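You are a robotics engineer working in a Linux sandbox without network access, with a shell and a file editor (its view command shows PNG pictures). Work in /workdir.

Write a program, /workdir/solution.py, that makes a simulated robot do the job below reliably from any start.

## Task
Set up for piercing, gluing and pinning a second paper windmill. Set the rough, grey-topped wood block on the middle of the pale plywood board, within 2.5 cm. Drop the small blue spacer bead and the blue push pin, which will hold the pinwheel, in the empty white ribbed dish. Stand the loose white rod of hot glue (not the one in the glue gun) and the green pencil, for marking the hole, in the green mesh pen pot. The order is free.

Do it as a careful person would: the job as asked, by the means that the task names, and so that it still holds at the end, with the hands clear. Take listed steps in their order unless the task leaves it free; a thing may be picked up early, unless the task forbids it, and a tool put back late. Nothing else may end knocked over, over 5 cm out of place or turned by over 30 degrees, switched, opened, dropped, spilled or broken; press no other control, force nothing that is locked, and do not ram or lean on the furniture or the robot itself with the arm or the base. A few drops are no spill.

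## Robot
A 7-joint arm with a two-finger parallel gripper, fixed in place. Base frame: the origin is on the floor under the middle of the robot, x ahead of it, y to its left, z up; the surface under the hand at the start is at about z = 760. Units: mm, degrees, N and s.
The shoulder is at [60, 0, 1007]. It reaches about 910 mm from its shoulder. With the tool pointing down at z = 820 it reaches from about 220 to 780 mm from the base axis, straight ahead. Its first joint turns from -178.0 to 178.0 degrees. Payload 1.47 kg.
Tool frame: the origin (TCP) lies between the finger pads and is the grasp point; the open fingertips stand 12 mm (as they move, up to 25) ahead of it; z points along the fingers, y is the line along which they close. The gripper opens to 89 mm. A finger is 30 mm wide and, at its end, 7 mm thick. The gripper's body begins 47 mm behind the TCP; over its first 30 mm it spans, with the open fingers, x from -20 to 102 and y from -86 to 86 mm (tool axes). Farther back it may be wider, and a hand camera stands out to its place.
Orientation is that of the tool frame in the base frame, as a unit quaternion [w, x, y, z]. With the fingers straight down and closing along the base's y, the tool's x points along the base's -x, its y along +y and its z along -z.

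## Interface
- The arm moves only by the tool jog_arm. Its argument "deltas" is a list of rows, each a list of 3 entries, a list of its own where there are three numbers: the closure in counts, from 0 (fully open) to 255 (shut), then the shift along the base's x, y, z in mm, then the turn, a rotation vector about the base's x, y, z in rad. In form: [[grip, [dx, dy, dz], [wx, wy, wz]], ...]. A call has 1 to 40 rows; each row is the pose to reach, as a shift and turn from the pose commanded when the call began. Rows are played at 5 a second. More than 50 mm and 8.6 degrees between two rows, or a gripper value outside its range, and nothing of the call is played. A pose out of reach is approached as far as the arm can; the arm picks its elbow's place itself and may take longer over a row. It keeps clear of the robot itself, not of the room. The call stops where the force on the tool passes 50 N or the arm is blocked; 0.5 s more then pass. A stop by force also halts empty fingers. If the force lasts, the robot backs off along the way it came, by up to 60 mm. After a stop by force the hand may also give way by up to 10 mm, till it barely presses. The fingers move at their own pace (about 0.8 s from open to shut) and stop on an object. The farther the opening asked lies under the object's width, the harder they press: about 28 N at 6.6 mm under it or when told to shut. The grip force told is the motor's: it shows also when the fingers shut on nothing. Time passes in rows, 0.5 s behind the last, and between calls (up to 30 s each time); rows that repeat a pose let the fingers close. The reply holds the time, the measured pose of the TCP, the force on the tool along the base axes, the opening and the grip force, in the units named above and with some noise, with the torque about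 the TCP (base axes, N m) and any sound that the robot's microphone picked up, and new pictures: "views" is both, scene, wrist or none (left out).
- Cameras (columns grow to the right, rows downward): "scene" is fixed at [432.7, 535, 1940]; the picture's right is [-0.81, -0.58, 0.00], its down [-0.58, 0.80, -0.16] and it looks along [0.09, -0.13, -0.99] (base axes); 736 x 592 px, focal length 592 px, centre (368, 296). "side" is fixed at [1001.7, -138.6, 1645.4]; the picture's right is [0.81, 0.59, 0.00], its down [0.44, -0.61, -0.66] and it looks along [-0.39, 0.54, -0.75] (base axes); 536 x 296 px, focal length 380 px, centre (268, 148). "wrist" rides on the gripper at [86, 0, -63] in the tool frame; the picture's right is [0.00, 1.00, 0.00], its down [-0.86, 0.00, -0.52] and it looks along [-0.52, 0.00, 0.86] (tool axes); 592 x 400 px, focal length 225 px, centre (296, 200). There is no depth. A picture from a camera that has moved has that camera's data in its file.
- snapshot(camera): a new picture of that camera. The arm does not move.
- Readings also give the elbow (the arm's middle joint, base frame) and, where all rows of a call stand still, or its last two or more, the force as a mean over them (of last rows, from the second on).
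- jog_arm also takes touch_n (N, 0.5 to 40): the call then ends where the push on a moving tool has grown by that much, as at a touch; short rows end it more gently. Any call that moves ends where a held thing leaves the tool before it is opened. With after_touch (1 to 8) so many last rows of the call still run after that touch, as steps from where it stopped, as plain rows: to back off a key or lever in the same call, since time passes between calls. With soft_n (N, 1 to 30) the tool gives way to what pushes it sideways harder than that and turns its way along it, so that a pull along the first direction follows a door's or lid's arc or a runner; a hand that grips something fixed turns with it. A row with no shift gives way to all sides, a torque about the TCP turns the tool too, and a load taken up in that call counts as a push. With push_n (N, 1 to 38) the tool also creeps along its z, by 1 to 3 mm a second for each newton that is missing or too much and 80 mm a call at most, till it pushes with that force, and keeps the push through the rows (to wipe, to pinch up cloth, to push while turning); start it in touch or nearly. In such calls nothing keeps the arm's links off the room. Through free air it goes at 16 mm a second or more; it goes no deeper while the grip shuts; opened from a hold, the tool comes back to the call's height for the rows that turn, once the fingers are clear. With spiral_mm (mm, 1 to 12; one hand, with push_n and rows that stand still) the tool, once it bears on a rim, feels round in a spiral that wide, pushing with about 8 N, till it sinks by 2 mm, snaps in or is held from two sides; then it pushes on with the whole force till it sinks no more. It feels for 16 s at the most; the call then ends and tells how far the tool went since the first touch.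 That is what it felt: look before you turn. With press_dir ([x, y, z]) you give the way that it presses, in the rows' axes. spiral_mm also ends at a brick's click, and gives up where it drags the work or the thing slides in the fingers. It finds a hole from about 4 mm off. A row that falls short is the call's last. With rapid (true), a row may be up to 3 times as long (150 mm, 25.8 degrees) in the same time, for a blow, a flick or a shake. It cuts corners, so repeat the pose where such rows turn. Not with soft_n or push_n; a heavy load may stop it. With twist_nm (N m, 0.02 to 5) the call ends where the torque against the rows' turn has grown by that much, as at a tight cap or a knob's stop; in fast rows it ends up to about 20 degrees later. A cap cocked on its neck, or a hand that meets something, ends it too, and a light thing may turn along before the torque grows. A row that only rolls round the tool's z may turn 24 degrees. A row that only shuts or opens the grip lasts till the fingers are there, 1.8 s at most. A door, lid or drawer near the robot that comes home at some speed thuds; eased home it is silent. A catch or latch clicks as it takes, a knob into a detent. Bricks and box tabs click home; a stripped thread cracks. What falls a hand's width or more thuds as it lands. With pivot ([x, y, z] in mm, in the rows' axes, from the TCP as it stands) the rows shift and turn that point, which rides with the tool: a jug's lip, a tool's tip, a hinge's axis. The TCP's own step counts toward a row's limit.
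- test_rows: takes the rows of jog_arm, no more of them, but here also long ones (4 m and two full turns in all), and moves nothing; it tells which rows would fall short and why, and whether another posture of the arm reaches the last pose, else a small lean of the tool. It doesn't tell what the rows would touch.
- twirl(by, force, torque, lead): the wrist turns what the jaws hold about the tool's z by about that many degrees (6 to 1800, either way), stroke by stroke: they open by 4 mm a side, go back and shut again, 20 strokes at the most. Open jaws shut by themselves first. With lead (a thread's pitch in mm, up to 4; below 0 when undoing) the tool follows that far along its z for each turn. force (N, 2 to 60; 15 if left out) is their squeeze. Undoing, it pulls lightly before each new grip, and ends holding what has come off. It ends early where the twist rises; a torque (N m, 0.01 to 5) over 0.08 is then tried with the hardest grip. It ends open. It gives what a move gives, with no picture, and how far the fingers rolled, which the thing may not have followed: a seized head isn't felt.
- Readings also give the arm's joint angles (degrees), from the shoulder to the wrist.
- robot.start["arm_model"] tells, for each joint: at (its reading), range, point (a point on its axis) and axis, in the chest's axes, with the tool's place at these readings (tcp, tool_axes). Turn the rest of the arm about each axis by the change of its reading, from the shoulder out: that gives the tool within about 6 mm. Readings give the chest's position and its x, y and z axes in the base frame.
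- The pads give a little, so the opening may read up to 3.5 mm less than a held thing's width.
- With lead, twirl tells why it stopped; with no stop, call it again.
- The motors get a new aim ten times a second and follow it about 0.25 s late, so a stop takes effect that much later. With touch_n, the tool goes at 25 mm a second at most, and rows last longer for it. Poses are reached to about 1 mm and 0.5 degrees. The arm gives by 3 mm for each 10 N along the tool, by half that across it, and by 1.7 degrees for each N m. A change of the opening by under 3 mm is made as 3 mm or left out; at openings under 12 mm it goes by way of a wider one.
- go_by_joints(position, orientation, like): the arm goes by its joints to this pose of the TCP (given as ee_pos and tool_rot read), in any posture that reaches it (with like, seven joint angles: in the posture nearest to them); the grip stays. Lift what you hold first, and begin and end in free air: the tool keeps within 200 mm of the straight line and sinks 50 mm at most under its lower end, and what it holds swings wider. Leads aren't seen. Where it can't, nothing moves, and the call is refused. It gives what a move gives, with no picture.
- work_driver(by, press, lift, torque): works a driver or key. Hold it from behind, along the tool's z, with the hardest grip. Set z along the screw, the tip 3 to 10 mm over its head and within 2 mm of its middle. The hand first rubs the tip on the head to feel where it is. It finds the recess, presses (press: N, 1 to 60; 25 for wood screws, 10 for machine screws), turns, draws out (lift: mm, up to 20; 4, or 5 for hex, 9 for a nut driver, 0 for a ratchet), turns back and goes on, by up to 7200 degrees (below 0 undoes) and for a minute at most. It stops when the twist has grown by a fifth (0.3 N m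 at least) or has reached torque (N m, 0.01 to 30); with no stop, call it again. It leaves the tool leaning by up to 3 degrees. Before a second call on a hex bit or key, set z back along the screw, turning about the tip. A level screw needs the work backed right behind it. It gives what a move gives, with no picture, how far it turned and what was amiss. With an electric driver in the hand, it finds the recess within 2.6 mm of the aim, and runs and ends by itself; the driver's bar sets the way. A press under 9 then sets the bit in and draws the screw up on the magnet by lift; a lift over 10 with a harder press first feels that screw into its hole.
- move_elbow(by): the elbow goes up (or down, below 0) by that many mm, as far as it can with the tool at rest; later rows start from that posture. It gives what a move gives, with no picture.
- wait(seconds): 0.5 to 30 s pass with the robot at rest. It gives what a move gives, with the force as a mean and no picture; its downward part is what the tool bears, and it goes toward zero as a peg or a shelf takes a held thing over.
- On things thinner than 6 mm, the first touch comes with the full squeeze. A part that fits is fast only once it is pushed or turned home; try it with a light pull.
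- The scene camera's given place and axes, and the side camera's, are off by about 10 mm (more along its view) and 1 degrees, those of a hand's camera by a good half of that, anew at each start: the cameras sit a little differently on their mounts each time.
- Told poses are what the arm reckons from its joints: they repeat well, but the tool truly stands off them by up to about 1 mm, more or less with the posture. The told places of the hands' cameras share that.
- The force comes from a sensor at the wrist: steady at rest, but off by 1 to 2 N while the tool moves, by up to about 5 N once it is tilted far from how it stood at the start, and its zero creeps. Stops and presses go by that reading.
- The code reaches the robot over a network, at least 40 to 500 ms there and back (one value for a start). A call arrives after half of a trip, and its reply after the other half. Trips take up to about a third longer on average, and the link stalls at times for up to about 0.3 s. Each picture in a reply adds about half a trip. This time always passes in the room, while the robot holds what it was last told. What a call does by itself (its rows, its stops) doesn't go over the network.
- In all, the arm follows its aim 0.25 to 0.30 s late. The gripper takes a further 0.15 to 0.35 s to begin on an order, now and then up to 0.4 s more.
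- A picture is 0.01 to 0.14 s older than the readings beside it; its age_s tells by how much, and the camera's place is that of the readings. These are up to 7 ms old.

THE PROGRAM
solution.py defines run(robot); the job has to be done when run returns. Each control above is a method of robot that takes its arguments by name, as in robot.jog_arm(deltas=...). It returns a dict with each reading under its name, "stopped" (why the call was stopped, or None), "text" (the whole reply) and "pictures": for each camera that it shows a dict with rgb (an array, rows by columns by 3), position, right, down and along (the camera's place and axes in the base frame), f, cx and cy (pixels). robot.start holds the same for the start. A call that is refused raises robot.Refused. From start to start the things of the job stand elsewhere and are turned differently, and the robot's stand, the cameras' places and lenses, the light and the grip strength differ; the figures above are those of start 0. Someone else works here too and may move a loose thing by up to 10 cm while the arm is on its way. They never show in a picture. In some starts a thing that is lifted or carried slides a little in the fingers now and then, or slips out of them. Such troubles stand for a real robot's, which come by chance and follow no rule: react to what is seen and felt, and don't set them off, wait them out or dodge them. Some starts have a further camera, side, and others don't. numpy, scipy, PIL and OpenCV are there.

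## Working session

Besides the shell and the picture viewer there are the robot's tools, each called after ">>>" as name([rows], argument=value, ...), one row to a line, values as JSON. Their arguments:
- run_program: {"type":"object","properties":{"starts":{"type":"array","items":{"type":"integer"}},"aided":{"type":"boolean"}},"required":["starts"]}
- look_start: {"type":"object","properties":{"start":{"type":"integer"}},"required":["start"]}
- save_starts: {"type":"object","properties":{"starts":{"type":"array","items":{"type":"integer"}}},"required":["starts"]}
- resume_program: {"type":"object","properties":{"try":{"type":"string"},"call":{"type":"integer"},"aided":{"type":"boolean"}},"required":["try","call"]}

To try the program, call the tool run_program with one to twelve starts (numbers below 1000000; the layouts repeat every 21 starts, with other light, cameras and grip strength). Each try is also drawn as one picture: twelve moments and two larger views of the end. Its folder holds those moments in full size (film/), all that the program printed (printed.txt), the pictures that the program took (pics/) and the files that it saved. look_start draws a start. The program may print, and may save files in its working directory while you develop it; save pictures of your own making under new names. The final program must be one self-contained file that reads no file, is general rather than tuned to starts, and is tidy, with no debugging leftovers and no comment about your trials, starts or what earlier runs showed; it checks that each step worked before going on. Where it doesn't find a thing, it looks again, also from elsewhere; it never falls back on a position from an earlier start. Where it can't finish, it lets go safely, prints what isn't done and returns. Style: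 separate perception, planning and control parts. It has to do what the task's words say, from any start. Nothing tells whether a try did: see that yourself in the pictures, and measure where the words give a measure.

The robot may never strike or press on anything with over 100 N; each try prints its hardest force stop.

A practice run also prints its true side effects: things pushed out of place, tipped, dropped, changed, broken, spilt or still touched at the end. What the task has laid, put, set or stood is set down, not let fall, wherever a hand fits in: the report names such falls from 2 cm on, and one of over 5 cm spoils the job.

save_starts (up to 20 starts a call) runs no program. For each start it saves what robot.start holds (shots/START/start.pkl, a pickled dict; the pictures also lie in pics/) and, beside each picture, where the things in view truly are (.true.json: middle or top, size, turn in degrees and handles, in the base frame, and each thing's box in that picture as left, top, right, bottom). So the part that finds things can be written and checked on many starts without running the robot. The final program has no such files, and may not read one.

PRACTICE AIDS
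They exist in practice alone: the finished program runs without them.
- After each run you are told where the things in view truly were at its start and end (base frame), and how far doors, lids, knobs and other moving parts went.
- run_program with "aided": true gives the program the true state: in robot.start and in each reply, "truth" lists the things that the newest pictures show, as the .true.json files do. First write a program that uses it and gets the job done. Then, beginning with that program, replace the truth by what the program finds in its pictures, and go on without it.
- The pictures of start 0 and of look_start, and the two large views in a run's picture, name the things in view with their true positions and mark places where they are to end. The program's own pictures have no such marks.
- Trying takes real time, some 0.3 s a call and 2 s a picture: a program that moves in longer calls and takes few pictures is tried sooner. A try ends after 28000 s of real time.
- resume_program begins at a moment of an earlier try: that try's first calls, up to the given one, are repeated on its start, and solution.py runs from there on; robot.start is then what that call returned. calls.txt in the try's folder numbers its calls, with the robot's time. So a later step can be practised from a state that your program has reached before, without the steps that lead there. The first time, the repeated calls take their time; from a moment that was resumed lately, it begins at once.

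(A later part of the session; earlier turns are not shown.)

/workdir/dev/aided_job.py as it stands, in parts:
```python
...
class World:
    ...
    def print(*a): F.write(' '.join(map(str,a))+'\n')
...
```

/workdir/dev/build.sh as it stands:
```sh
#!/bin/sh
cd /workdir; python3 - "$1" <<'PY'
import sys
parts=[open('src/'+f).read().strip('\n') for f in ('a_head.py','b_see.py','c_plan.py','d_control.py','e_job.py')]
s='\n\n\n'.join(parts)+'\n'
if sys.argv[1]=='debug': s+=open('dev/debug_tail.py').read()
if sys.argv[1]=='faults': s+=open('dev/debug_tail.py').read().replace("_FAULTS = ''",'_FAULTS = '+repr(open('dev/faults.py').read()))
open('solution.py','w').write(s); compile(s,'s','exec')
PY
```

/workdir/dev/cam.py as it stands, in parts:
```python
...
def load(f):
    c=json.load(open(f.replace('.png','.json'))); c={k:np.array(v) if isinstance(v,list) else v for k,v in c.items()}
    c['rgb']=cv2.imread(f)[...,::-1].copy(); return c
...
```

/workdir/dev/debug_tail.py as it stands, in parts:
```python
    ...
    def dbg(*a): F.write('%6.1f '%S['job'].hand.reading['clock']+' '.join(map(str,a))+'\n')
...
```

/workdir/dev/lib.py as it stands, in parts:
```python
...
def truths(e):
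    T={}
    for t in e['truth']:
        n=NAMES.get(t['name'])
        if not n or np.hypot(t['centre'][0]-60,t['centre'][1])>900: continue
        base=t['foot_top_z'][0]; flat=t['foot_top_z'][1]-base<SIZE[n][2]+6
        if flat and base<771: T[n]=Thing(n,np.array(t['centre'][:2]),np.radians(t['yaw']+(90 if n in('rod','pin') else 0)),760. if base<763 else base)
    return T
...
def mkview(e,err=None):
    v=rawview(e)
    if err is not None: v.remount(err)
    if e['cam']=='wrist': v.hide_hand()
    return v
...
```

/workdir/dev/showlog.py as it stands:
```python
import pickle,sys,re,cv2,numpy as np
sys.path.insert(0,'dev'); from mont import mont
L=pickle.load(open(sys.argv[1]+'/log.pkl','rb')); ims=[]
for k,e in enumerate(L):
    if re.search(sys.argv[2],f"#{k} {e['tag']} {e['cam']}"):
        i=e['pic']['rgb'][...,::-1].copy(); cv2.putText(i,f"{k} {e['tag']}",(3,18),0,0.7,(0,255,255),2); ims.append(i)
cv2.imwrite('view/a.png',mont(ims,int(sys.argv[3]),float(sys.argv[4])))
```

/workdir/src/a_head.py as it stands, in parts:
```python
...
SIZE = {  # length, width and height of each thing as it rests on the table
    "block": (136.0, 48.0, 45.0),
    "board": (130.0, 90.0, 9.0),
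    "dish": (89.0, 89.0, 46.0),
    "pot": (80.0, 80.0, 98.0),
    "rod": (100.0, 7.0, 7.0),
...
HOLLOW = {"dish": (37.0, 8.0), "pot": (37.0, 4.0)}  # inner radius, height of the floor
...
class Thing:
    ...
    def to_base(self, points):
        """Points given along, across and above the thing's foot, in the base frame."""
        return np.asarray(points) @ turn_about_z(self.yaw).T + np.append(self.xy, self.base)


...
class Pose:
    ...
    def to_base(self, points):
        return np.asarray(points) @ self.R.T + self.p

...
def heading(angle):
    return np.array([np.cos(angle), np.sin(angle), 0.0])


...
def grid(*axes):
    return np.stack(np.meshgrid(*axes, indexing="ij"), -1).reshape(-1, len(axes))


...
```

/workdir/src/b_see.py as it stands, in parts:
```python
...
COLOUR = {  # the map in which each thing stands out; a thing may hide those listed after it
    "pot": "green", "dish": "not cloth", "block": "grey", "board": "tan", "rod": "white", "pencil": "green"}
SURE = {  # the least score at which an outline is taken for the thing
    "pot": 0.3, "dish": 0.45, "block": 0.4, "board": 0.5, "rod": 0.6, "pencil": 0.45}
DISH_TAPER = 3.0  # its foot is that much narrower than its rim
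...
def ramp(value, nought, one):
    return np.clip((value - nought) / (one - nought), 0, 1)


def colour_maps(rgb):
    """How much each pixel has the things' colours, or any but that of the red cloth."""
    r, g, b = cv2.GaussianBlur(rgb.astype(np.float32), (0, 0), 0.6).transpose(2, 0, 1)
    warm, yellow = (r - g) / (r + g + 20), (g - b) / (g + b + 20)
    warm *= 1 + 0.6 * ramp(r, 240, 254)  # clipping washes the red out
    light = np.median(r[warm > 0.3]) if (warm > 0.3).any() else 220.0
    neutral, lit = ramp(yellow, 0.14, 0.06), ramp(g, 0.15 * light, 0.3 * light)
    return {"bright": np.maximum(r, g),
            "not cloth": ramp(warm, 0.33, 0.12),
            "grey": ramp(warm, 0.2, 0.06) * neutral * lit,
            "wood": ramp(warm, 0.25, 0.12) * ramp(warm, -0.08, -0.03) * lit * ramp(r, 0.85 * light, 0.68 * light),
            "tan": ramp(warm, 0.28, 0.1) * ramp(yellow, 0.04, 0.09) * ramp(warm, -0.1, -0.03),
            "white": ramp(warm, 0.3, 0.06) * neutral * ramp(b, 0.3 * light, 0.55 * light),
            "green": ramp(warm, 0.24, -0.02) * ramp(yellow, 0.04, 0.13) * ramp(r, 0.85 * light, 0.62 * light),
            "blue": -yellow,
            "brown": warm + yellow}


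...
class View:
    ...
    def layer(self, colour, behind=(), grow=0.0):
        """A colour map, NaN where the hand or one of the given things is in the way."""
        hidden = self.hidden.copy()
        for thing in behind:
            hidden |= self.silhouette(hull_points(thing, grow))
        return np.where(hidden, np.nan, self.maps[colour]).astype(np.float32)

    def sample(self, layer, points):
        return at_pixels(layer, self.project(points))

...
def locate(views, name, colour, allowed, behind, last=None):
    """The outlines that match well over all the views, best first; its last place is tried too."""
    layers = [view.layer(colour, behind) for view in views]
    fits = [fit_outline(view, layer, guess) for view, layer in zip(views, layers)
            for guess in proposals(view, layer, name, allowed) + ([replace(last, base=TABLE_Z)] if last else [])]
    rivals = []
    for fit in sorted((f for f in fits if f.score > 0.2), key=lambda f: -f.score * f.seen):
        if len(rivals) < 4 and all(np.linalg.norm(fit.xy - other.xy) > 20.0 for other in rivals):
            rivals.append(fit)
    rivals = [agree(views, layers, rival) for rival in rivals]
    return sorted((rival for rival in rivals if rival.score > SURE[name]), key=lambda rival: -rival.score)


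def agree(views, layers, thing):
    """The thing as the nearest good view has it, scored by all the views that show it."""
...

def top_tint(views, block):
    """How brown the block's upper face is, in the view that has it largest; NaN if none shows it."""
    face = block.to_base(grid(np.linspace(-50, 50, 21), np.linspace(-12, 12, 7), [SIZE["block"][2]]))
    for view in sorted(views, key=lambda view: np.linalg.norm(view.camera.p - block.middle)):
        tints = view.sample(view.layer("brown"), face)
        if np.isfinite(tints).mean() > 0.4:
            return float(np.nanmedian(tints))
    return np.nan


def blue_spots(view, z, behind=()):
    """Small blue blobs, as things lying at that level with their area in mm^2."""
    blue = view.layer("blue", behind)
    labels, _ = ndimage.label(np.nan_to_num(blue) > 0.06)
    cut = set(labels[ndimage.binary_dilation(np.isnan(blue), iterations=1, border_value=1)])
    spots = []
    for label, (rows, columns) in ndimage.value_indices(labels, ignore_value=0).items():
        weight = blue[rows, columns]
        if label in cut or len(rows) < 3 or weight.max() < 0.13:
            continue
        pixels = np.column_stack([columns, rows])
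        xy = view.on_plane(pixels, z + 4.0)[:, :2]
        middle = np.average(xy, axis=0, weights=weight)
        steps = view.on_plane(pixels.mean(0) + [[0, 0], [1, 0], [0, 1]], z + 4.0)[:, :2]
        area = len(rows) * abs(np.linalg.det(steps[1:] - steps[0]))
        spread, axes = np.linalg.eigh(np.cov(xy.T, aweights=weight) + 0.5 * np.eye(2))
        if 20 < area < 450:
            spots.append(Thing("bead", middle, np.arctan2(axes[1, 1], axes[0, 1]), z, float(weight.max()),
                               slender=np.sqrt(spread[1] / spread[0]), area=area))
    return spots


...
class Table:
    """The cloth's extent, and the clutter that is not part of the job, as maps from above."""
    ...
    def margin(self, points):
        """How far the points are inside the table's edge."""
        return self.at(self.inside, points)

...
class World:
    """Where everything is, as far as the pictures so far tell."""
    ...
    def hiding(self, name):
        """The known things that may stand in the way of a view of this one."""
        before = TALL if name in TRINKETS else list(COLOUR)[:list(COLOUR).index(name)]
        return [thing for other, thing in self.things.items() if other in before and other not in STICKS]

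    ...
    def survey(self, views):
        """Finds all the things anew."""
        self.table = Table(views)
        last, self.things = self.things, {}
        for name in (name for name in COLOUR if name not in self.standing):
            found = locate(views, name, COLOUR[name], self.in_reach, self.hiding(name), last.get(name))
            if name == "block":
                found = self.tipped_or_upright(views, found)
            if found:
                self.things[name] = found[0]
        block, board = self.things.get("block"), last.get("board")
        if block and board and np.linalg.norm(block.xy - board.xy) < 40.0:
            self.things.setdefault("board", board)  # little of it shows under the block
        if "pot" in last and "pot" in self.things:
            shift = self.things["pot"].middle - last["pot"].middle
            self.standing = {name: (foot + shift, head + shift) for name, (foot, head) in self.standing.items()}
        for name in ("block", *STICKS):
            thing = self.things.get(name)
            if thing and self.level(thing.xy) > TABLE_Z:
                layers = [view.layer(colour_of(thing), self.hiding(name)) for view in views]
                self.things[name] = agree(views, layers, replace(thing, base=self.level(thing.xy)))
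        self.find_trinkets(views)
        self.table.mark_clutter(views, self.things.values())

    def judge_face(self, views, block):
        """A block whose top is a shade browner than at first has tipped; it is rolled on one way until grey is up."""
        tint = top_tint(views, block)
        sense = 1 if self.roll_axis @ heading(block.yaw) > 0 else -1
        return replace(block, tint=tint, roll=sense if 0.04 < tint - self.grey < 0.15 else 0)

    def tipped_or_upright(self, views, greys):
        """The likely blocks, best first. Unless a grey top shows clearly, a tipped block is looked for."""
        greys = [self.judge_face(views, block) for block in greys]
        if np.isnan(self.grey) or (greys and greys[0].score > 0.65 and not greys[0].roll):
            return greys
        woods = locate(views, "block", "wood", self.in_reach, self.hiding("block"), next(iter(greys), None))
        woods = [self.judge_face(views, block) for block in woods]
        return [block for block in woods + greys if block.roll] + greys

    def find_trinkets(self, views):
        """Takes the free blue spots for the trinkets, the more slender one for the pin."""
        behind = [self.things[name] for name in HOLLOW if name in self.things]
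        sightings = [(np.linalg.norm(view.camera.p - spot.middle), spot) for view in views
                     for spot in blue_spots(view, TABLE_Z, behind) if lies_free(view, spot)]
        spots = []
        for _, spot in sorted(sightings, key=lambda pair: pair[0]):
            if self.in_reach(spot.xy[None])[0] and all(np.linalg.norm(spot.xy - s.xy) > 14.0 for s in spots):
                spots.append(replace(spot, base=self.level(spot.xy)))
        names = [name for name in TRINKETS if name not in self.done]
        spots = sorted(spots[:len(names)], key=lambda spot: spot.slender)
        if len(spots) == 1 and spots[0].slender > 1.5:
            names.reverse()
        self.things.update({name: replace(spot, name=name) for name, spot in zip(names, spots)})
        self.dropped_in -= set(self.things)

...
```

View /workdir/view/a.png

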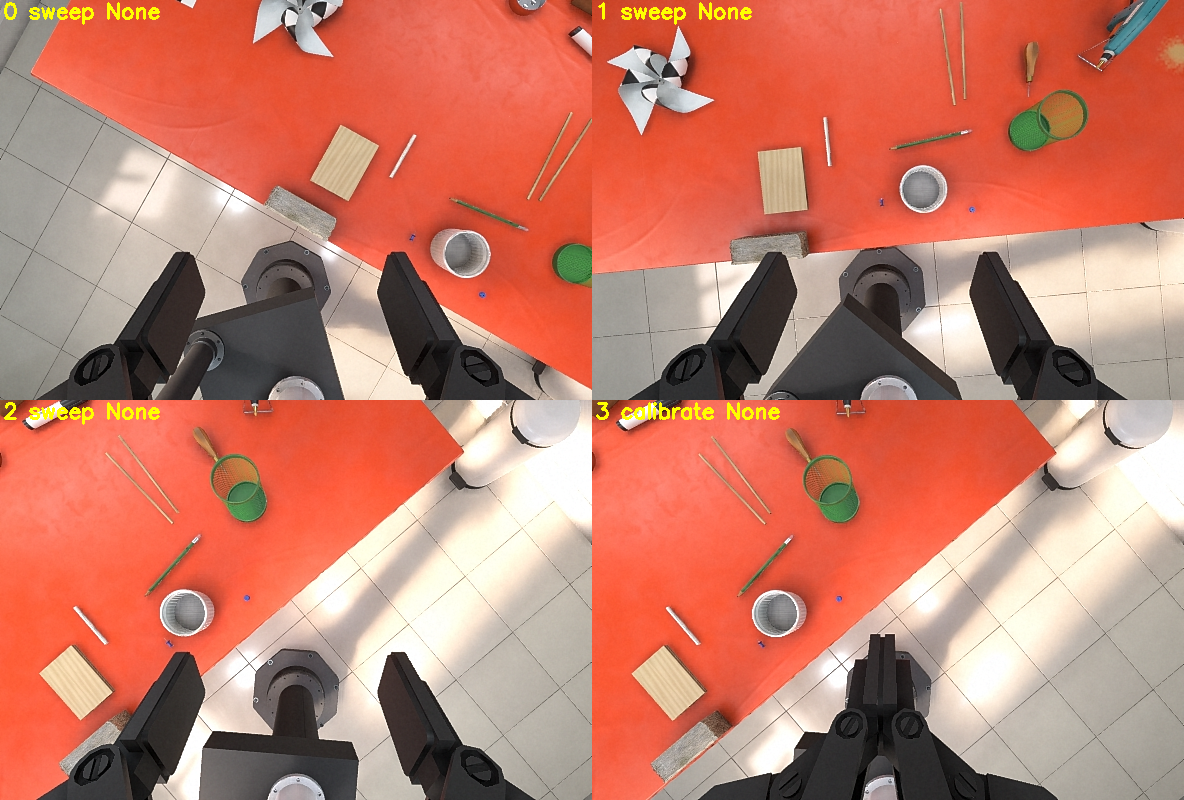

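```bash
cd /workdir; nproc; ls runs/*/log.pkl | wc -l; cat > dev/margins.py <<'P'
# true and best false score of each thing in the first survey of each logged start
import sys; sys.path.insert(0,'dev')
from lib import *
from multiprocessing import Pool
import re
KEEP=dict(SURE)
for n in SURE: SURE[n]=0.2
WANT=sys.argv[1].split(',') if len(sys.argv)>1 and sys.argv[1]!='all' else list(COLOUR)
def first(f):
    L=pickle.load(open(f,'rb')); k=next(i for i,e in enumerate(L) if 'calibrate' in e['tag']); G=L[:k]
    T={n:t for e in G for n,t in truths(e).items()}
    return [mkview(e,L[-1]['mount']) for e in G],T
def job(f):
    try: views,T=first(f)
    except Exception as e: return []
    w=World(np.array([60,0,1007.]),Table(views)); w.things={n:t for n,t in T.items() if n in COLOUR}; out=[]
    for n in WANT:
        if n not in T: continue
        R=locate(views,n,COLOUR[n],w.in_reach,w.hiding(n))
        true=[r for r in R if np.linalg.norm(r.xy-T[n].xy)<22]; false=[r for r in R if np.linalg.norm(r.xy-T[n].xy)>=22]
        out.append((n,f[5:-8],round(true[0].score,2) if true else 0,round(false[0].score,2) if false else 0,false[0].xy.round().tolist() if false else None))
    return out
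def logs():
    F={}
    for f in sorted(glob.glob('runs/0*/log.pkl')):
        if int(f[5:8])>=8 and int(f[5:8]) not in (20,21,22): F[int(re.search(r'start(\d+)',f).group(1))]=f
    return list(F.values())
if __name__=='__main__':
    R=sum(Pool(2).map(job,logs(),1),[]); pickle.dump(R,open('dev/margins.pkl','wb'))
    for n in WANT:
        r=[x for x in R if x[0]==n]; print(n,len(r),'sure',KEEP[n],'true',np.percentile([x[2] for x in r],[0,5,50]).round(2),'false',np.percentile([x[3] for x in r],[50,95,100]).round(2))
        for x in sorted(r,key=lambda x:x[2]-x[3])[:6]: print('   ',*x[1:])
        print('    highest false',[x[1:] for x in sorted(r,key=lambda x:-x[3])[:5]])
P
time python3 dev/margins.py all
```

```text
2
107
pot 80 sure 0.3 true [0.52 0.57 0.67] false [0. 0. 0.]
    024_start87 0.52 0 None
    009_start14 0.54 0 None
    011_start3 0.55 0 None
    012_start26 0.57 0 None
    014_start39 0.57 0 None
    014_start36 0.58 0 None
    highest false [('009_start14', np.float64(0.54), 0, None), ('009_start15', np.float64(0.67), 0, None), ('009_start17', np.float64(0.68), 0, None), ('009_start18', np.float64(0.65), 0, None), ('011_start19', np.float64(0.73), 0, None)]
dish 80 sure 0.45 true [0.77 0.86 0.98] false [0.43 0.5  0.53]
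    015_start48 0.77 0.51 [304.0, 525.0]
    011_start6 0.82 0.49 [308.0, 517.0]
    012_start27 0.85 0.45 [308.0, 522.0]
    012_start26 0.88 0.47 [279.0, 423.0]
    023_start76 0.88 0.47 [354.0, 582.0]
    024_start80 0.81 0.4 [200.0, 645.0]
    highest false [('014_start47', np.float64(0.99), np.float64(0.53), [280.0, 422.0]), ('015_start51', np.float64(1.0), np.float64(0.52), [426.0, 652.0]), ('015_start48', np.float64(0.77), np.float64(0.51), [304.0, 525.0]), ('011_start2', np.float64(0.98), np.float64(0.5), [474.0, 634.0]), ('024_start89', np.float64(0.94), np.float64(0.5), [285.0, 417.0])]
block 80 sure 0.4 true [0.6  0.68 0.87] false [0.44 0.55 0.7 ]
    024_start83 0.69 0.7 [948.0, 147.0]
    011_start8 0.67 0.55 [774.0, -517.0]
    019_start50 0.67 0.52 [793.0, 411.0]
    019_start71 0.6 0.36 [726.0, 367.0]
    012_start29 0.68 0.43 [759.0, 445.0]
    015_start57 0.75 0.49 [280.0, 769.0]
    highest false [('024_start83', np.float64(0.69), np.float64(0.7), [948.0, 147.0]), ('015_start54', np.float64(0.89), np.float64(0.6), [932.0, 151.0]), ('015_start48', np.float64(0.97), np.float64(0.58), [955.0, 146.0]), ('011_start8', np.float64(0.67), np.float64(0.55), [774.0, -517.0]), ('019_start63', np.float64(0.95), np.float64(0.55), [337.0, 763.0])]
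board 80 sure 0.5 true [0.72 0.86 1.  ] false [0.   0.43 0.47]
    011_start6 0.72 0.36 [264.0, 535.0]
    024_start93 0.8 0.38 [416.0, 641.0]
    011_start13 1.0 0.47 [336.0, 577.0]
    015_start56 0.95 0.4 [227.0, 355.0]
    014_start46 1.0 0.45 [201.0, 592.0]
    013_start30 0.99 0.43 [412.0, 643.0]
    highest false [('011_start13', np.float64(1.0), np.float64(0.47), [336.0, 577.0]), ('014_start46', np.float64(1.0), np.float64(0.45), [201.0, 592.0]), ('013_start30', np.float64(0.99), np.float64(0.43), [412.0, 643.0]), ('013_start34', np.float64(1.0), np.float64(0.43), [336.0, 572.0]), ('015_start55', np.float64(1.0), np.float64(0.43), [338.0, 605.0])]
rod 80 sure 0.6 true [0.79 0.96 1.  ] false [0.   0.33 0.37]
    015_start51 1.0 0.37 [544.0, 235.0]
    011_start6 0.99 0.34 [617.0, 454.0]
    015_start54 1.0 0.35 [373.0, 817.0]
    009_start15 1.0 0.33 [409.0, 780.0]
    012_start25 0.99 0.32 [371.0, 818.0]
    013_start31 0.97 0.3 [538.0, 147.0]
    highest false [('015_start51', np.float64(1.0), np.float64(0.37), [544.0, 235.0]), ('015_start54', np.float64(1.0), np.float64(0.35), [373.0, 817.0]), ('011_start6', np.float64(0.99), np.float64(0.34), [617.0, 454.0]), ('009_start15', np.float64(1.0), np.float64(0.33), [409.0, 780.0]), ('024_start93', np.float64(1.0), np.float64(0.33), [541.0, 240.0])]
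pencil 80 sure 0.45 true [0.48 0.65 0.88] false [0.   0.01 0.26]
    024_start89 0.48 0 None
    013_start31 0.75 0.26 [561.0, 92.0]
    015_start52 0.75 0.26 [575.0, 31.0]
    012_start26 0.52 0 None
    019_start61 0.53 0 None
    024_start82 0.85 0.23 [642.0, 248.0]
    highest false [('013_start31', np.float64(0.75), np.float64(0.26), [561.0, 92.0]), ('015_start52', np.float64(0.75), np.float64(0.26), [575.0, 31.0]), ('024_start82', np.float64(0.85), np.float64(0.23), [642.0, 248.0]), ('024_start85', np.float64(0.97), np.float64(0.22), [-66.0, 649.0]), ('009_start14', np.float64(0.73), 0, None)]
real	4m56.286s
user	9m36.352s
sys	0m4.929s
```

```bash
cd /workdir; cat > dev/faces4.py <<'P'
import sys; sys.path.insert(0,'dev'); sys.argv=sys.argv[:1]
from margins import *
def job2(f):
    try: views,T=first(f)
    except Exception as e: return []
    L=pickle.load(open(f,'rb'))
    w=World(np.array([60,0,1007.]),Table(views)); w.things={n:t for n,t in T.items() if n in COLOUR}; out=[]
    for r in locate(views,'block','grey',w.in_reach,w.hiding('block')):
        face=r.to_base(grid(np.linspace(-58,58,21),np.linspace(-17,17,7),[45.]))
        for v,e in sorted(zip(views,L),key=lambda p:np.linalg.norm(p[0].camera.p-r.middle)):
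            if np.isfinite(v.sample(v.layer('brown'),face)).mean()>0.4:
                rgb=cv2.GaussianBlur(e['pic']['rgb'].astype(np.float32),(0,0),0.6); R,G,B=rgb.transpose(2,0,1); warm=(R-G)/(R+G+20); yel=(G-B)/(G+B+20); light=np.median(R[warm>0.3])
                ok=np.isfinite(v.sample(v.layer('brown'),face)); s=[v.sample(m,face)[ok] for m in (warm,yel,G/light,v.maps['grey'])]
                out.append((f[5:-8],np.linalg.norm(r.xy-T['block'].xy)<22,r.score,*r.xy,w.table.margin(r.xy[None])[0],*[x for a in s[:3] for x in np.percentile(a,[10,50,90])],s[3].mean())); break
    return out
if __name__=='__main__':
    R=sum(Pool(2).map(job2,logs(),1),[]); pickle.dump(R,open('dev/faces4.pkl','wb'))
    np.set_printoptions(linewidth=200,suppress=True,precision=2)
    A=np.array([r[2:] for r in R if r[1]]); print('score x y margin | warm 10 50 90 | yellow | g/light | fill'); print(np.percentile(A,[0,5,50,95,100],axis=0))
    for r in sorted((r for r in R if not r[1]),key=lambda r:-r[2])[:45]: print(r[0],np.array(r[2:]))
P
time python3 dev/faces4.py
```

```text
score x y margin | warm 10 50 90 | yellow | g/light | fill
[[  0.6    6.25 403.34  26.05  -0.07  -0.06  -0.06  -0.01   0.     0.01   0.56   0.61   0.64   0.82]
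 [  0.67  28.63 429.41  29.02  -0.03  -0.03  -0.02  -0.     0.01   0.02   0.58   0.63   0.67   0.86]
 [  0.86 171.26 569.74  97.39  -0.01  -0.     0.     0.03   0.04   0.05   0.64   0.69   0.73   0.99]
 [  0.96 376.99 758.24 239.57   0.02   0.02   0.03   0.06   0.07   0.08   0.7    0.75   0.8    1.  ]
 [  0.97 415.91 765.12 259.03   0.03   0.03   0.1    0.06   0.07   0.09   0.9    0.96   0.99   1.  ]]
024_start83 [  0.7  948.05 147.08 120.08  -0.32  -0.23   0.15  -0.04  -0.03   0.05   0.3    0.56   0.63   0.86]
015_start54 [  0.6  932.43 150.77 133.5   -0.28  -0.15   0.42  -0.02  -0.01   0.17   0.24   0.51   0.64   0.71]
015_start48 [  0.58 954.58 146.38 115.19  -0.33  -0.24   0.24  -0.05  -0.04   0.06   0.3    0.59   0.67   0.84]
019_start63 [  0.55 337.09 763.38 217.38  -0.02  -0.01   0.43   0.     0.     0.18   0.34   0.85   1.02   0.65]
011_start8 [   0.55  773.59 -517.36  139.33   -0.29   -0.23    0.27   -0.01    0.      0.11    0.27    0.58    0.67    0.82]
024_start82 [  0.54 361.9  789.65 198.13  -0.03   0.38   0.4    0.02   0.14   0.17   0.3    0.41   1.     0.34]
014_start40 [  0.54 363.71 800.57 145.89  -0.02  -0.02   0.     0.01   0.01   0.02   0.54   0.82   0.96   0.94]
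019_start50 [  0.52 792.6  411.2  191.35  -0.03  -0.03   0.3    0.     0.01   0.09   0.25   0.73   0.97   0.78]
009_start24 [  0.52 215.98 824.53 165.85  -0.     0.01   0.41   0.01   0.02   0.16   0.28   0.65   0.68   0.83]
011_start23 [  0.51 394.71 776.36 169.05   0.     0.05   0.41   0.02   0.03   0.15   0.29   0.76   0.92   0.57]
014_start44 [  0.51 397.31 783.25 155.19  -0.02   0.34   0.4    0.02   0.11   0.15   0.29   0.4    0.98   0.42]
011_start3 [   0.5   878.07 -133.45   35.51    0.01    0.06    0.46    0.03    0.04    0.24    0.33    0.47    0.54    0.51]
009_start24 [  0.5  292.78 819.13 150.48  -0.01   0.04   0.42  -0.01  -0.     0.14   0.32   0.84   0.98   0.58]
009_start17 [  0.5  321.52 783.71 169.4   -0.02   0.02   0.4    0.02   0.02   0.16   0.28   0.71   0.95   0.6 ]
019_start50 [  0.5  751.8  441.6  205.73  -0.04  -0.03  -0.01   0.     0.01   0.01   0.43   0.91   1.02   0.95]
015_start57 [  0.49 279.78 768.96 201.08   0.     0.01   0.45   0.03   0.04   0.21   0.28   0.7    0.93   0.71]
015_start59 [  0.49 945.53 187.62 105.8   -0.27  -0.04   0.42   0.     0.02   0.19   0.26   0.47   0.67   0.69]
024_start85 [  0.49 366.61 788.68 181.35   0.     0.35   0.39   0.03   0.12   0.16   0.24   0.4    0.87   0.37]
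014_start39 [  0.49 291.   815.14 166.23  -0.03   0.01   0.41   0.     0.01   0.17   0.28   0.72   0.91   0.61]
012_start25 [  0.49 312.83 776.43 202.34  -0.02  -0.01   0.01   0.02   0.03   0.04   0.23   0.67   0.96   0.9 ]
012_start26 [  0.48 382.33 799.6  161.75  -0.04  -0.03   0.03  -0.02  -0.01  -0.     0.31   0.77   0.98   0.9 ]
013_start35 [  0.48 287.4  247.42  -9.37   0.     0.02   0.02   0.     0.03   0.03   0.39   0.73   0.84   1.  ]
012_start27 [  0.47 242.79 798.41 209.6   -0.01  -0.     0.44   0.02   0.03   0.21   0.31   0.77   0.97   0.74]
012_start25 [  0.47 290.64 240.09  -8.04   0.02   0.03   0.03   0.03   0.05   0.05   0.39   0.73   0.8    1.  ]
009_start20 [  0.47 287.84 240.64  -7.54   0.03   0.03   0.04  -0.01   0.01   0.02   0.35   0.67   0.74   1.  ]
015_start58 [  0.47 326.83 776.46 168.94  -0.     0.03   0.41   0.02   0.03   0.15   0.29   0.7    0.91   0.61]
014_start47 [  0.47 365.89 767.37 199.11  -0.01  -0.01   0.42   0.01   0.02   0.18   0.28   0.76   0.92   0.77]
014_start45 [  0.47 214.34 817.09 227.2   -0.02  -0.     0.41   0.01   0.03   0.17   0.25   0.69   0.91   0.78]
024_start72 [  0.47 341.35 317.31 -12.98   0.01   0.02   0.02   0.02   0.02   0.03   0.68   0.74   0.83   1.  ]
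015_start55 [  0.47 252.7  806.45 198.15  -0.     0.     0.01   0.01   0.01   0.01   0.46   0.83   0.95   0.95]
009_start15 [  0.46 333.56 784.31 212.13  -0.02  -0.01   0.23   0.     0.01   0.06   0.27   0.75   1.     0.79]
012_start25 [  0.46 249.33 812.13 181.17  -0.02  -0.02  -0.     0.02   0.03   0.03   0.5    0.88   1.     0.96]
024_start84 [  0.46 366.13 788.55 201.98  -0.02   0.3    0.37  -0.01   0.06   0.12   0.28   0.43   0.95   0.41]
024_start72 [  0.46 361.61 809.17 156.3   -0.04  -0.03  -0.01  -0.     0.     0.01   0.61   0.86   1.06   0.97]
019_start61 [  0.46 357.18 816.73 149.91  -0.04  -0.03  -0.02   0.     0.01   0.01   0.65   0.88   1.08   0.98]
014_start47 [  0.46 323.59 782.17 210.24  -0.     0.14   0.46   0.02   0.06   0.23   0.21   0.31   0.96   0.49]
012_start26 [  0.46 325.23 794.7  197.45  -0.04  -0.     0.42  -0.01  -0.01   0.15   0.24   0.56   0.94   0.63]
009_start17 [   0.46  900.35 -171.26   24.9    -0.      0.      0.01    0.03    0.04    0.05    0.36    0.43    0.46    1.  ]
023_start77 [  0.46 338.56 776.74 205.23  -0.03  -0.01   0.05  -0.02  -0.02  -0.01   0.25   0.78   0.98   0.87]
009_start20 [  0.46 251.91 807.36 190.8   -0.01  -0.01   0.    -0.01  -0.01  -0.     0.47   0.84   0.95   0.95]
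024_start81 [  0.45 288.98 799.03 211.74  -0.03  -0.02   0.19  -0.     0.     0.04   0.41   0.88   1.03   0.88]
024_start87 [   0.45  901.25 -131.08   23.12    0.01    0.02    0.02    0.03    0.04    0.04    0.48    0.49    0.59    1.  ]
013_start33 [  0.45 283.19 756.82 213.05  -0.02  -0.01   0.24   0.01   0.02   0.07   0.3    0.74   0.97   0.87]
015_start51 [  0.45 344.7  837.36  81.8   -0.04  -0.03  -0.02  -0.02  -0.02  -0.01   0.53   0.91   1.01   0.98]
011_start2 [  0.45 393.87 783.42 145.01   0.     0.36   0.41   0.02   0.1    0.14   0.27   0.41   0.89   0.41]
real	0m54.715s
user	1m43.861s
sys	0m3.227s
```

```bash
cd /workdir; python3 - <<'P'
import pickle,numpy as np
R=pickle.load(open('dev/faces4.pkl','rb'))
sp=lambda r:(r[14]-r[12])/r[13]
print('true',np.percentile([sp(r) for r in R if r[1]],[0,50,90,97,100]).round(2))
for r in sorted((r for r in R if not r[1] and r[2]>0.38 and r[5]>10),key=sp)[:14]: print(r[0],np.round(r[2:6],2),round(sp(r),2))
P
cat > dev/faces5.py <<'P'
# spread of the top face in every picture that shows the block at rest
import sys; sys.path.insert(0,'dev')
from lib import *
out=[]
for f in sorted(glob.glob('runs/02[2-4]*/log.pkl')+glob.glob('runs/019*/log.pkl')):
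    L=pickle.load(open(f,'rb'))
    for k,e in enumerate(L):
        if 'sweep' not in e['tag']: continue
        t=[t for t in e['truth'] if 'rough' in t['name']]
        if not t: continue
        t=t[0]; b=Thing('block',np.array(t['centre'][:2]),np.radians(t['yaw']),t['foot_top_z'][0]); v=mkview(e,L[-1]['mount'])
        face=b.to_base(grid(np.linspace(-50,50,21),np.linspace(-12,12,7),[45.])); x=v.sample(v.layer('bright'),face)
        if np.isfinite(x).mean()>0.4 and np.linalg.norm(v.camera.p-b.middle)<560:
            a=np.nanpercentile(x,[10,50,90]); out.append(((a[2]-a[0])/a[1],t.get('tilt'),f[5:-8],k))
for lo,hi in ((0,20),(70,110),(160,181)):
    o=sorted(x for x in out if lo<=x[1]<hi); print(lo,len(o),np.percentile([x[0] for x in o],[0,50,90,100]).round(2),o[-3:])
P
python3 dev/faces5.py
```

```text
true [0.1  0.14 0.16 0.19 0.22]
009_start14 [ 3.8000e-01  9.1083e+02 -1.8282e+02  3.4710e+01] 0.18
024_start87 [ 4.5000e-01  9.0125e+02 -1.3108e+02  2.3120e+01] 0.23
009_start17 [ 4.6000e-01  9.0035e+02 -1.7126e+02  2.4900e+01] 0.23
023_start75 [ 4.3000e-01  8.8825e+02 -2.0343e+02  2.5510e+01] 0.24
009_start18 [ 3.9000e-01  9.0636e+02 -1.1098e+02  3.2560e+01] 0.35
014_start43 [4.1000e-01 3.2058e+02 7.7568e+02 2.2037e+02] 0.39
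014_start46 [3.9000e-01 2.8499e+02 7.5419e+02 2.3910e+02] 0.45
011_start3 [ 5.0000e-01  8.7807e+02 -1.3345e+02  3.5510e+01] 0.45
015_start51 [4.0000e-01 3.6200e+02 8.0176e+02 1.1331e+02] 0.46
019_start61 [4.6000e-01 3.5718e+02 8.1673e+02 1.4991e+02] 0.49
024_start85 [3.9000e-01 3.2111e+02 7.6878e+02 2.1021e+02] 0.5
024_start93 [4.1000e-01 3.5863e+02 8.0010e+02 1.5213e+02] 0.5
009_start20 [3.8000e-01 2.8634e+02 7.5064e+02 2.3938e+02] 0.51
011_start19 [3.8000e-01 3.5818e+02 8.0466e+02 1.7275e+02] 0.51
0 140 [0.09 0.12 0.14 0.18] [(np.float64(0.1763211489447152), 0, '024_start84', 1), (np.float64(0.18070975901030145), 0, '023_start77', 43), (np.float64(0.18220340325859516), 0, '019_start63', 1)]
70 27 [0.18 0.23 0.28 0.3 ] [(np.float64(0.28582786655254777), 90, '023_start79', 22), (np.float64(0.2897207893232509), 90, '019_start65', 16), (np.float64(0.29722710556060233), 90, '023_start79', 28)]
160 8 [0.17 0.18 0.2  0.21] [(np.float64(0.1916732580469936), 180, '023_start79', 33), (np.float64(0.1961169774988844), 180, '023_start75', 26), (np.float64(0.20984024357726772), 180, '023_start77', 29)]
```

```bash
cd /workdir; python3 - <<'P'
def sub(f,a,b):
    s=open(f).read(); assert s.count(a)==1,(f,a,s.count(a))
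    open(f,'w').write(s.replace(a,b))
s=open('src/b_see.py').read()
a=s.index('def top_tint'); b=s.index('def blue_spots')
s=s[:a]+'''def top_face(views, block):
    """How brown and how mottled the block's upper face is, in the view that has it largest; NaN if none shows it."""
    face = block.to_base(grid(np.linspace(-56, 56, 21), np.linspace(-15, 15, 7), [SIZE["block"][2]]))
    for view in sorted(views, key=lambda view: np.linalg.norm(view.camera.p - block.middle)):
        tints, shades = (view.sample(view.layer(colour), face) for colour in ("brown", "bright"))
        if np.isfinite(tints).mean() > 0.4:
            dark, middle, light = np.nanpercentile(shades, (10, 50, 90))
            return np.nanmedian(tints), (light - dark) / (middle + 1.0)
    return np.nan, np.nan


'''+s[b:]
a=s.index('    def judge_face'); b=s.index('    def find_trinkets')
s=s[:a]+'''    def judge_face(self, views, block):
        """A mottled top speaks against a block. One that is a shade browner than at first has
        tipped over, and is to be rolled on the same way until its grey side is up."""
        tint, mottle = top_face(views, block)
        sense = 1 if self.roll_axis @ heading(block.yaw) > 0 else -1
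        return replace(block, score=block.score - 0.35 * ramp(mottle, 0.3, 0.5), tint=tint,
                       roll=sense if 0.04 < tint - self.grey < 0.15 else 0)

    def locate_block(self, views, last):
        """The likely blocks, best first. Unless a grey top shows clearly, a tipped one is looked for."""
        def candidates(colour):
            outlines = locate(views, "block", colour, self.in_reach, self.hiding("block"), last)
            return convincing(self.judge_face(views, block) for block in outlines
                              if self.table.margin(block.xy[None])[0] > 10.0)

        greys = candidates("grey")
        if np.isnan(self.grey) or (greys and greys[0].score > 0.65 and not greys[0].roll):
            return greys
        return [block for block in candidates("wood") + greys if block.roll] + greys

'''+s[b:]
open('src/b_see.py','w').write(s)
sub('src/b_see.py','''            found = locate(views, name, COLOUR[name], self.in_reach, self.hiding(name), last.get(name))
            if name == "block":
                found = self.tipped_or_upright(views, found)
''','''            if name == "block":
                found = self.locate_block(views, last.get(name))
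            else:
                found = locate(views, name, COLOUR[name], self.in_reach, self.hiding(name), last.get(name))
''')
sub('src/b_see.py','''    rivals = [agree(views, layers, rival) for rival in rivals]
    return sorted((rival for rival in rivals if rival.score > SURE[name]), key=lambda rival: -rival.score)
''','''    return convincing(agree(views, layers, rival) for rival in rivals)


def convincing(things):
    """Those that match well enough, best first."""
    return sorted((thing for thing in things if thing.score > SURE[thing.name]), key=lambda thing: -thing.score)
''')
sub('src/b_see.py','"pencil": 0.45}','"pencil": 0.35}')
sub('src/b_see.py','"pot": 0.3, "dish": 0.45,','"pot": 0.3, "dish": 0.55,')
sub('dev/margins.py',"R=locate(views,n,COLOUR[n],w.in_reach,w.hiding(n))","R=w.locate_block(views,None) if n=='block' else locate(views,n,COLOUR[n],w.in_reach,w.hiding(n))")
P
awk 'length>120{print FILENAME": "FNR}' src/*.py; python3 dev/margins.py block; cat runs/01[2-9]_*/dbg.txt runs/02[34]*/dbg.txt | grep -o "dish:[0-9.]*" | sort | head -5; grep -h "survey#" runs/0[12]*/dbg.txt | grep -o "dish:[0-9.]*" | sort | head -5
cat > dev/tipped.py <<'P'
# replay every survey of the tipped-block runs
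import sys; sys.path.insert(0,'dev')
from lib import *
from multiprocessing import Pool
import re
def job(f):
    L=pickle.load(open(f+'/log.pkl','rb')); w=None; out=[]
    for m in re.finditer(r'survey#(\d+) (\d+)',open(f+'/dbg.txt').read()):
        k,n=int(m[1]),int(m[2]); G=[e for e in L[:k+1] if 'sweep' in e['tag']][-n:]; views=[mkview(e,L[-1]['mount']) for e in G]
        t=[t for e in G for t in e['truth'] if 'rough' in t['name']][-1]
        if w is None: w=World(np.array([60,0,1007.]),Table(views))
        elif np.isnan(w.grey): w.grey=b.tint
        w.table=Table(views); w.things={n:x for e in G for n,x in truths(e).items() if n in HOLLOW}
        R=w.locate_block(views,None); b=R[0] if R else None
        out.append(f"{t['tilt']}:"+(f"{abs(b.roll)}/{b.score:.2f}/{np.linalg.norm(b.xy-t['centre'][:2]):.0f}/{b.tint-w.grey:+.2f}" if b else 'NONE'))
    return f,out
for f,o in Pool(2).imap(job,sorted(glob.glob('runs/023_start7[25-9]'))+['runs/019_start65']): print(f,*o[-7:])
P
python3 dev/tipped.py
```

```text
block 80 sure 0.4 true [0.6  0.68 0.87] false [0.11 0.49 0.55]
    024_start83 0.69 0.53 [948.0, 147.0]
    009_start24 0.81 0.52 [216.0, 825.0]
    024_start80 0.68 0.37 [930.0, -169.0]
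    014_start41 0.66 0.33 [905.0, -157.0]
    024_start87 0.8 0.45 [901.0, -131.0]
    009_start17 0.82 0.46 [900.0, -171.0]
    highest false [('019_start63', np.float64(0.95), np.float64(0.55), [337.0, 763.0]), ('024_start83', np.float64(0.69), np.float64(0.53), [948.0, 147.0]), ('009_start24', np.float64(0.81), np.float64(0.52), [216.0, 825.0]), ('011_start23', np.float64(0.9), np.float64(0.51), [395.0, 776.0]), ('024_start82', np.float64(0.87), np.float64(0.49), [362.0, 790.0])]
dish:
dish:0.52
dish:0.56
dish:0.59
dish:0.61
dish:0.74
dish:0.76
dish:0.77
dish:0.77
dish:0.81
runs/023_start72 0:0/0.81/0/+0.00 0:0/0.81/4/+0.00 90:1/0.71/8/+0.08 180:1/0.65/7/+0.08 90:1/0.76/4/+0.09 0:0/0.88/1/+0.00 0:0/0.78/5/+0.00
runs/023_start75 0:0/0.86/4/+nan 0:0/0.84/3/-0.00 90:1/0.66/8/+0.09 180:1/0.61/9/+0.07 90:1/0.68/4/+0.09 0:0/0.87/3/-0.00
runs/023_start76 0:0/0.90/5/+nan 0:0/0.91/5/+0.00 0:0/0.91/5/-0.00 90:1/0.74/4/+0.08 0:0/0.91/5/-0.00
runs/023_start77 0:0/0.89/8/+nan 0:0/0.88/8/-0.00 90:1/0.64/6/+0.08 180:1/0.63/10/+0.07 90:1/0.66/8/+0.08 0:0/0.89/8/-0.00
runs/023_start78 0:0/0.97/5/+nan 0:0/0.97/6/-0.00 90:1/0.87/5/+0.08 90:1/0.83/8/+0.08 0:0/0.90/6/-0.00
runs/023_start79 0:0/0.92/3/+nan 0:0/0.93/5/+0.00 90:1/0.82/5/+0.09 90:1/0.83/5/+0.08 180:1/0.75/7/+0.07 90:1/0.82/5/+0.08 0:0/0.94/3/-0.00
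runs/019_start65 0:0/0.92/7/+nan 90:1/0.72/5/+0.08
```

```bash
cd /workdir; python3 - <<'P'
def sub(f,a,b):
    s=open(f).read(); assert s.count(a)==1,(f,a,s.count(a))
    open(f,'w').write(s.replace(a,b))
sub('src/b_see.py','"dish": 0.55,','"dish": 0.5,')
sub('src/b_see.py','''            "brown": warm + yellow}''','''            "brown": warm + yellow,
            "shade": g}''')
sub('src/b_see.py','''("brown", "bright"))''','''("brown", "shade"))''')
P
python3 dev/margins.py block; python3 dev/tipped.py; grep -B3 -A3 "dish:0.5\|dish:0.61" runs/01[2-9]_*/dbg.txt runs/02[34]*/dbg.txt | cut -c1-170
```

```text
block 80 sure 0.4 true [0.6  0.68 0.87] false [0.   0.39 0.46]
    024_start80 0.68 0.37 [930.0, -169.0]
    014_start41 0.66 0.33 [905.0, -157.0]
    024_start83 0.69 0.35 [948.0, 147.0]
    024_start87 0.8 0.45 [901.0, -131.0]
    009_start17 0.82 0.46 [900.0, -171.0]
    009_start18 0.75 0.39 [906.0, -111.0]
    highest false [('009_start17', np.float64(0.82), np.float64(0.46), [900.0, -171.0]), ('024_start87', np.float64(0.8), np.float64(0.45), [901.0, -131.0]), ('023_start75', np.float64(0.86), np.float64(0.43), [888.0, -203.0]), ('014_start43', np.float64(0.82), np.float64(0.41), [321.0, 776.0]), ('009_start18', np.float64(0.75), np.float64(0.39), [906.0, -111.0])]
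runs/023_start72 0:0/0.81/0/+0.00 0:0/0.81/4/+0.00 90:1/0.71/8/+0.08 180:1/0.65/7/+0.08 90:1/0.74/4/+0.09 0:0/0.88/1/+0.00 0:0/0.78/5/+0.00
runs/023_start75 0:0/0.86/4/+nan 0:0/0.84/3/-0.00 90:1/0.55/8/+0.09 180:1/0.61/9/+0.07 90:1/0.57/4/+0.09 0:0/0.87/3/-0.00
runs/023_start76 0:0/0.90/5/+nan 0:0/0.91/5/+0.00 0:0/0.91/5/-0.00 90:1/0.74/4/+0.08 0:0/0.91/5/-0.00
runs/023_start77 0:0/0.89/8/+nan 0:0/0.88/8/-0.00 90:1/0.54/6/+0.08 180:1/0.63/10/+0.07 90:1/0.66/8/+0.08 0:0/0.89/8/-0.00
runs/023_start78 0:0/0.97/5/+nan 0:0/0.97/6/-0.00 90:1/0.87/5/+0.08 90:1/0.83/8/+0.08 0:0/0.90/6/-0.00
runs/023_start79 0:0/0.92/3/+nan 0:0/0.93/5/+0.00 90:1/0.82/5/+0.09 90:1/0.77/5/+0.08 180:1/0.75/7/+0.07 90:1/0.82/5/+0.08 0:0/0.94/3/-0.00
runs/019_start65 0:0/0.92/7/+nan 90:1/0.71/5/+0.08
runs/013_start34/dbg.txt-  40.0   STOP stopped in row 6: the force on the tool changed by as much as was aske [360.9, 228.6, 785.3]
runs/013_start34/dbg.txt-  44.3   picked gap 11.8 z 785.7
runs/013_start34/dbg.txt-  47.9   inhand bead [-0.9, -0.1, 0.2] tilt 0 gap 11.8
runs/013_start34/dbg.txt:  47.9   refresh#7 dish:0.61/0.7/2
runs/013_start34/dbg.txt-  47.9   hover dish [445.5, 195.5, 802.0] az 0 tilt 0 gap 18.0 cost 0.2
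runs/013_start34/dbg.txt-  51.8   lowered True [-0.2, 0.1, -0.2] [-0.7, -0.3, 0.6] gap 11.8
runs/013_start34/dbg.txt-  59.9   refresh#8 dish:0.82/1.0/2
--
runs/014_start39/dbg.txt-  33.1   STOP stopped in row 6: the force on the tool changed by as much as was aske [422.7, 218.7, 785.1]
runs/014_start39/dbg.txt-  37.0   picked gap 11.9 z 785.5
runs/014_start39/dbg.txt-  40.3   inhand bead [-0.1, -0.6, 0.2] tilt 0 gap 11.9
runs/014_start39/dbg.txt:  40.3   refresh#6 dish:0.52/0.7/1
runs/014_start39/dbg.txt-  40.3   hover dish [524.6, 197.7, 802.0] az 20 tilt 0 gap 18.0 cost 0.2
runs/014_start39/dbg.txt-  43.8   lowered True [0.0, 0.4, 0.2] [0.0, -0.2, -0.1] gap 11.9
runs/014_start39/dbg.txt-  52.8   refresh#7 dish:0.96/1.0/1
--
runs/014_start39/dbg.txt-  67.2   STOP stopped in row 6: the force on the tool changed by as much as was aske [392.9, 364.2, 784.9]
runs/014_start39/dbg.txt-  71.1   picked gap 8.4 z 785.3
runs/014_start39/dbg.txt-  76.1   inhand pin [3.0, -0.2, 0.6] tilt 94 gap 8.4
runs/014_start39/dbg.txt:  76.1   refresh#10 dish:0.56/0.8/0
runs/014_start39/dbg.txt-  76.1   hover dish [509.4, 188.4, 802.0] az 40 tilt 0 gap 18.0 cost 0.2
runs/014_start39/dbg.txt-  79.5   lowered True [0.1, 0.2, 0.4] [0.0, -0.3, -0.1] gap 8.4
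runs/014_start39/dbg.txt-  88.1   refresh#11 dish:0.95/1.0/1
--
runs/015_start48/dbg.txt-  46.1   refresh#6 dish:0.68/0.7/2
runs/015_start48/dbg.txt-  46.1   hover dish [426.2, 200.3, 802.0] az 80 tilt 0 gap 18.0 cost 0.3
runs/015_start48/dbg.txt-  49.5   lowered True [-0.5, -0.2, 0.1] [-0.1, -0.5, 0.2] gap 12.0
runs/015_start48/dbg.txt:  58.2   refresh#7 dish:0.61/1.0/2
runs/015_start48/dbg.txt-  58.2 inspect#7 dish ['bead'] [(125, 1.0)]  
runs/015_start48/dbg.txt-  58.2 GRASP pin [394.1, 291.8, 784.8] az 47 tilt 0 gap 30.0 cost 1.2 0.4s
runs/015_start48/dbg.txt-  62.8   refresh#8 pin:0.35/1.0/5
--
runs/015_start48/dbg.txt- 252.6   lowered True [-0.1, -0.3, 5.9] [0.4, 0.2, -0.2] gap 7.6
runs/015_start48/dbg.txt- 263.4   refresh#28 pot:0.75/1.0/1
runs/015_start48/dbg.txt- 263.4 inspect#28 pot ['bead', 'block', 'pencil', 'pin', 'rod']  [('rod', [1.6, -3.5, 1.4], 22, 26), ('pencil', [4.9, -6.9, 5.7], 28, 79)] 
runs/015_start48/dbg.txt: 266.9   refresh#29 dish:0.61/1.0/2
runs/015_start48/dbg.txt- 266.9 inspect#29 dish ['bead', 'block', 'pencil', 'pin', 'rod'] [(237, 2.8)]  
runs/015_start48/dbg.txt- 269.7   refresh#30 block:0.69/1.0/2
runs/015_start48/dbg.txt- 269.7   refresh#30 board:0.95/0.7/1
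--
runs/015_start55/dbg.txt-  46.7   STOP stopped in row 6: the force on the tool changed by as much as was aske [361.6, 228.7, 785.2]
runs/015_start55/dbg.txt-  51.1   picked gap 12.0 z 785.6
runs/015_start55/dbg.txt-  55.2   inhand bead [-1.6, -0.4, 0.5] tilt 0 gap 12.0
runs/015_start55/dbg.txt:  55.2   refresh#7 dish:0.59/0.7/2
runs/015_start55/dbg.txt-  55.2   hover dish [445.6, 196.4, 802.0] az 0 tilt 0 gap 18.0 cost 0.2
runs/015_start55/dbg.txt-  59.5   lowered True [0.1, -0.0, 0.3] [-0.3, 0.0, -0.1] gap 12.0
runs/015_start55/dbg.txt-  68.0   refresh#8 dish:0.84/1.0/1
```

```bash
cd /workdir; sed -i 's/"dish": 0.5,/"dish": 0.45,/; s/ramp(mottle, 0.3, 0.5)/ramp(mottle, 0.35, 0.55)/' src/b_see.py; dev/build.sh debug; grep -B3 -A16 "slipped" runs/024_start84/dbg.txt | cut -c1-200; python3 dev/showlog.py runs/024_start89 '^#(0|1|2|3) ' 2 1.0
```

```text
 194.5   STOP stopped in row 6: the force on the tool changed by as much as was aske [636.0, 227.8, 789.2]
 198.2   picked gap 7.5 z 789.6
 202.2   STOP the held thing left the tool; the commanded pose is now the measured o [623.0, 182.6, 943.0]
 203.3 PRINT pencil: it slipped out of the fingers
 211.3   MOVED pencil [670.0, 200.0, 764.0] [651.0, 161.0, 764.0] tilt 72
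 216.9 survey#26 4 pot:0.67/1.0/1 dish:0.99/1.0/1 block:0.80/1.0/5 board:0.58/0.6/1 5s
 233.3 survey#30 8 pot:0.66/1.0/1 dish:0.99/1.0/1 block:0.78/1.0/2 board:1.00/0.6/1 pencil:0.71/0.7/6 9s
 233.3 GRASP pencil [700.7, 141.0, 788.2] az 128 tilt 22 gap 36.0 cost 12.5 1.3s
 250.9   refresh#31 pencil:0.97/0.8/6
 250.9   hover pencil [700.4, 139.2, 788.2] az 127 tilt 22 gap 36.0 cost 12.5
 255.8   refresh#32 pencil:0.77/0.9/4
 260.1   STOP stopped in row 6: the force on the tool changed by as much as was aske [702.1, 138.8, 788.6]
 264.1   picked gap 7.2 z 789.0
 273.9   inhand pencil [-2.2, 2.0, 1.6] tilt 80 gap 7.2
 273.9   hover pot [600.8, 149.8, 903.3] az -40 tilt 40 gap 15.0 cost 2.2
 283.6   STOP stopped in row 18: the force on the tool changed by as much as was ask [601.1, 150.0, 901.4]
 284.7   lowered True [0.3, 0.4, -1.5] [0.6, -0.1, 0.1] gap 6.8
 296.0   refresh#34 pot:0.88/1.0/1
 296.0 inspect#34 pot ['bead', 'block', 'pencil', 'pin', 'rod']  [('rod', [-0.6, -1.6, 1.5], 21, 25), ('pencil', [-7.8, 15.2, 14.8], 13, 75)] 
 300.5   refresh#35 dish:0.98/1.0/1
```

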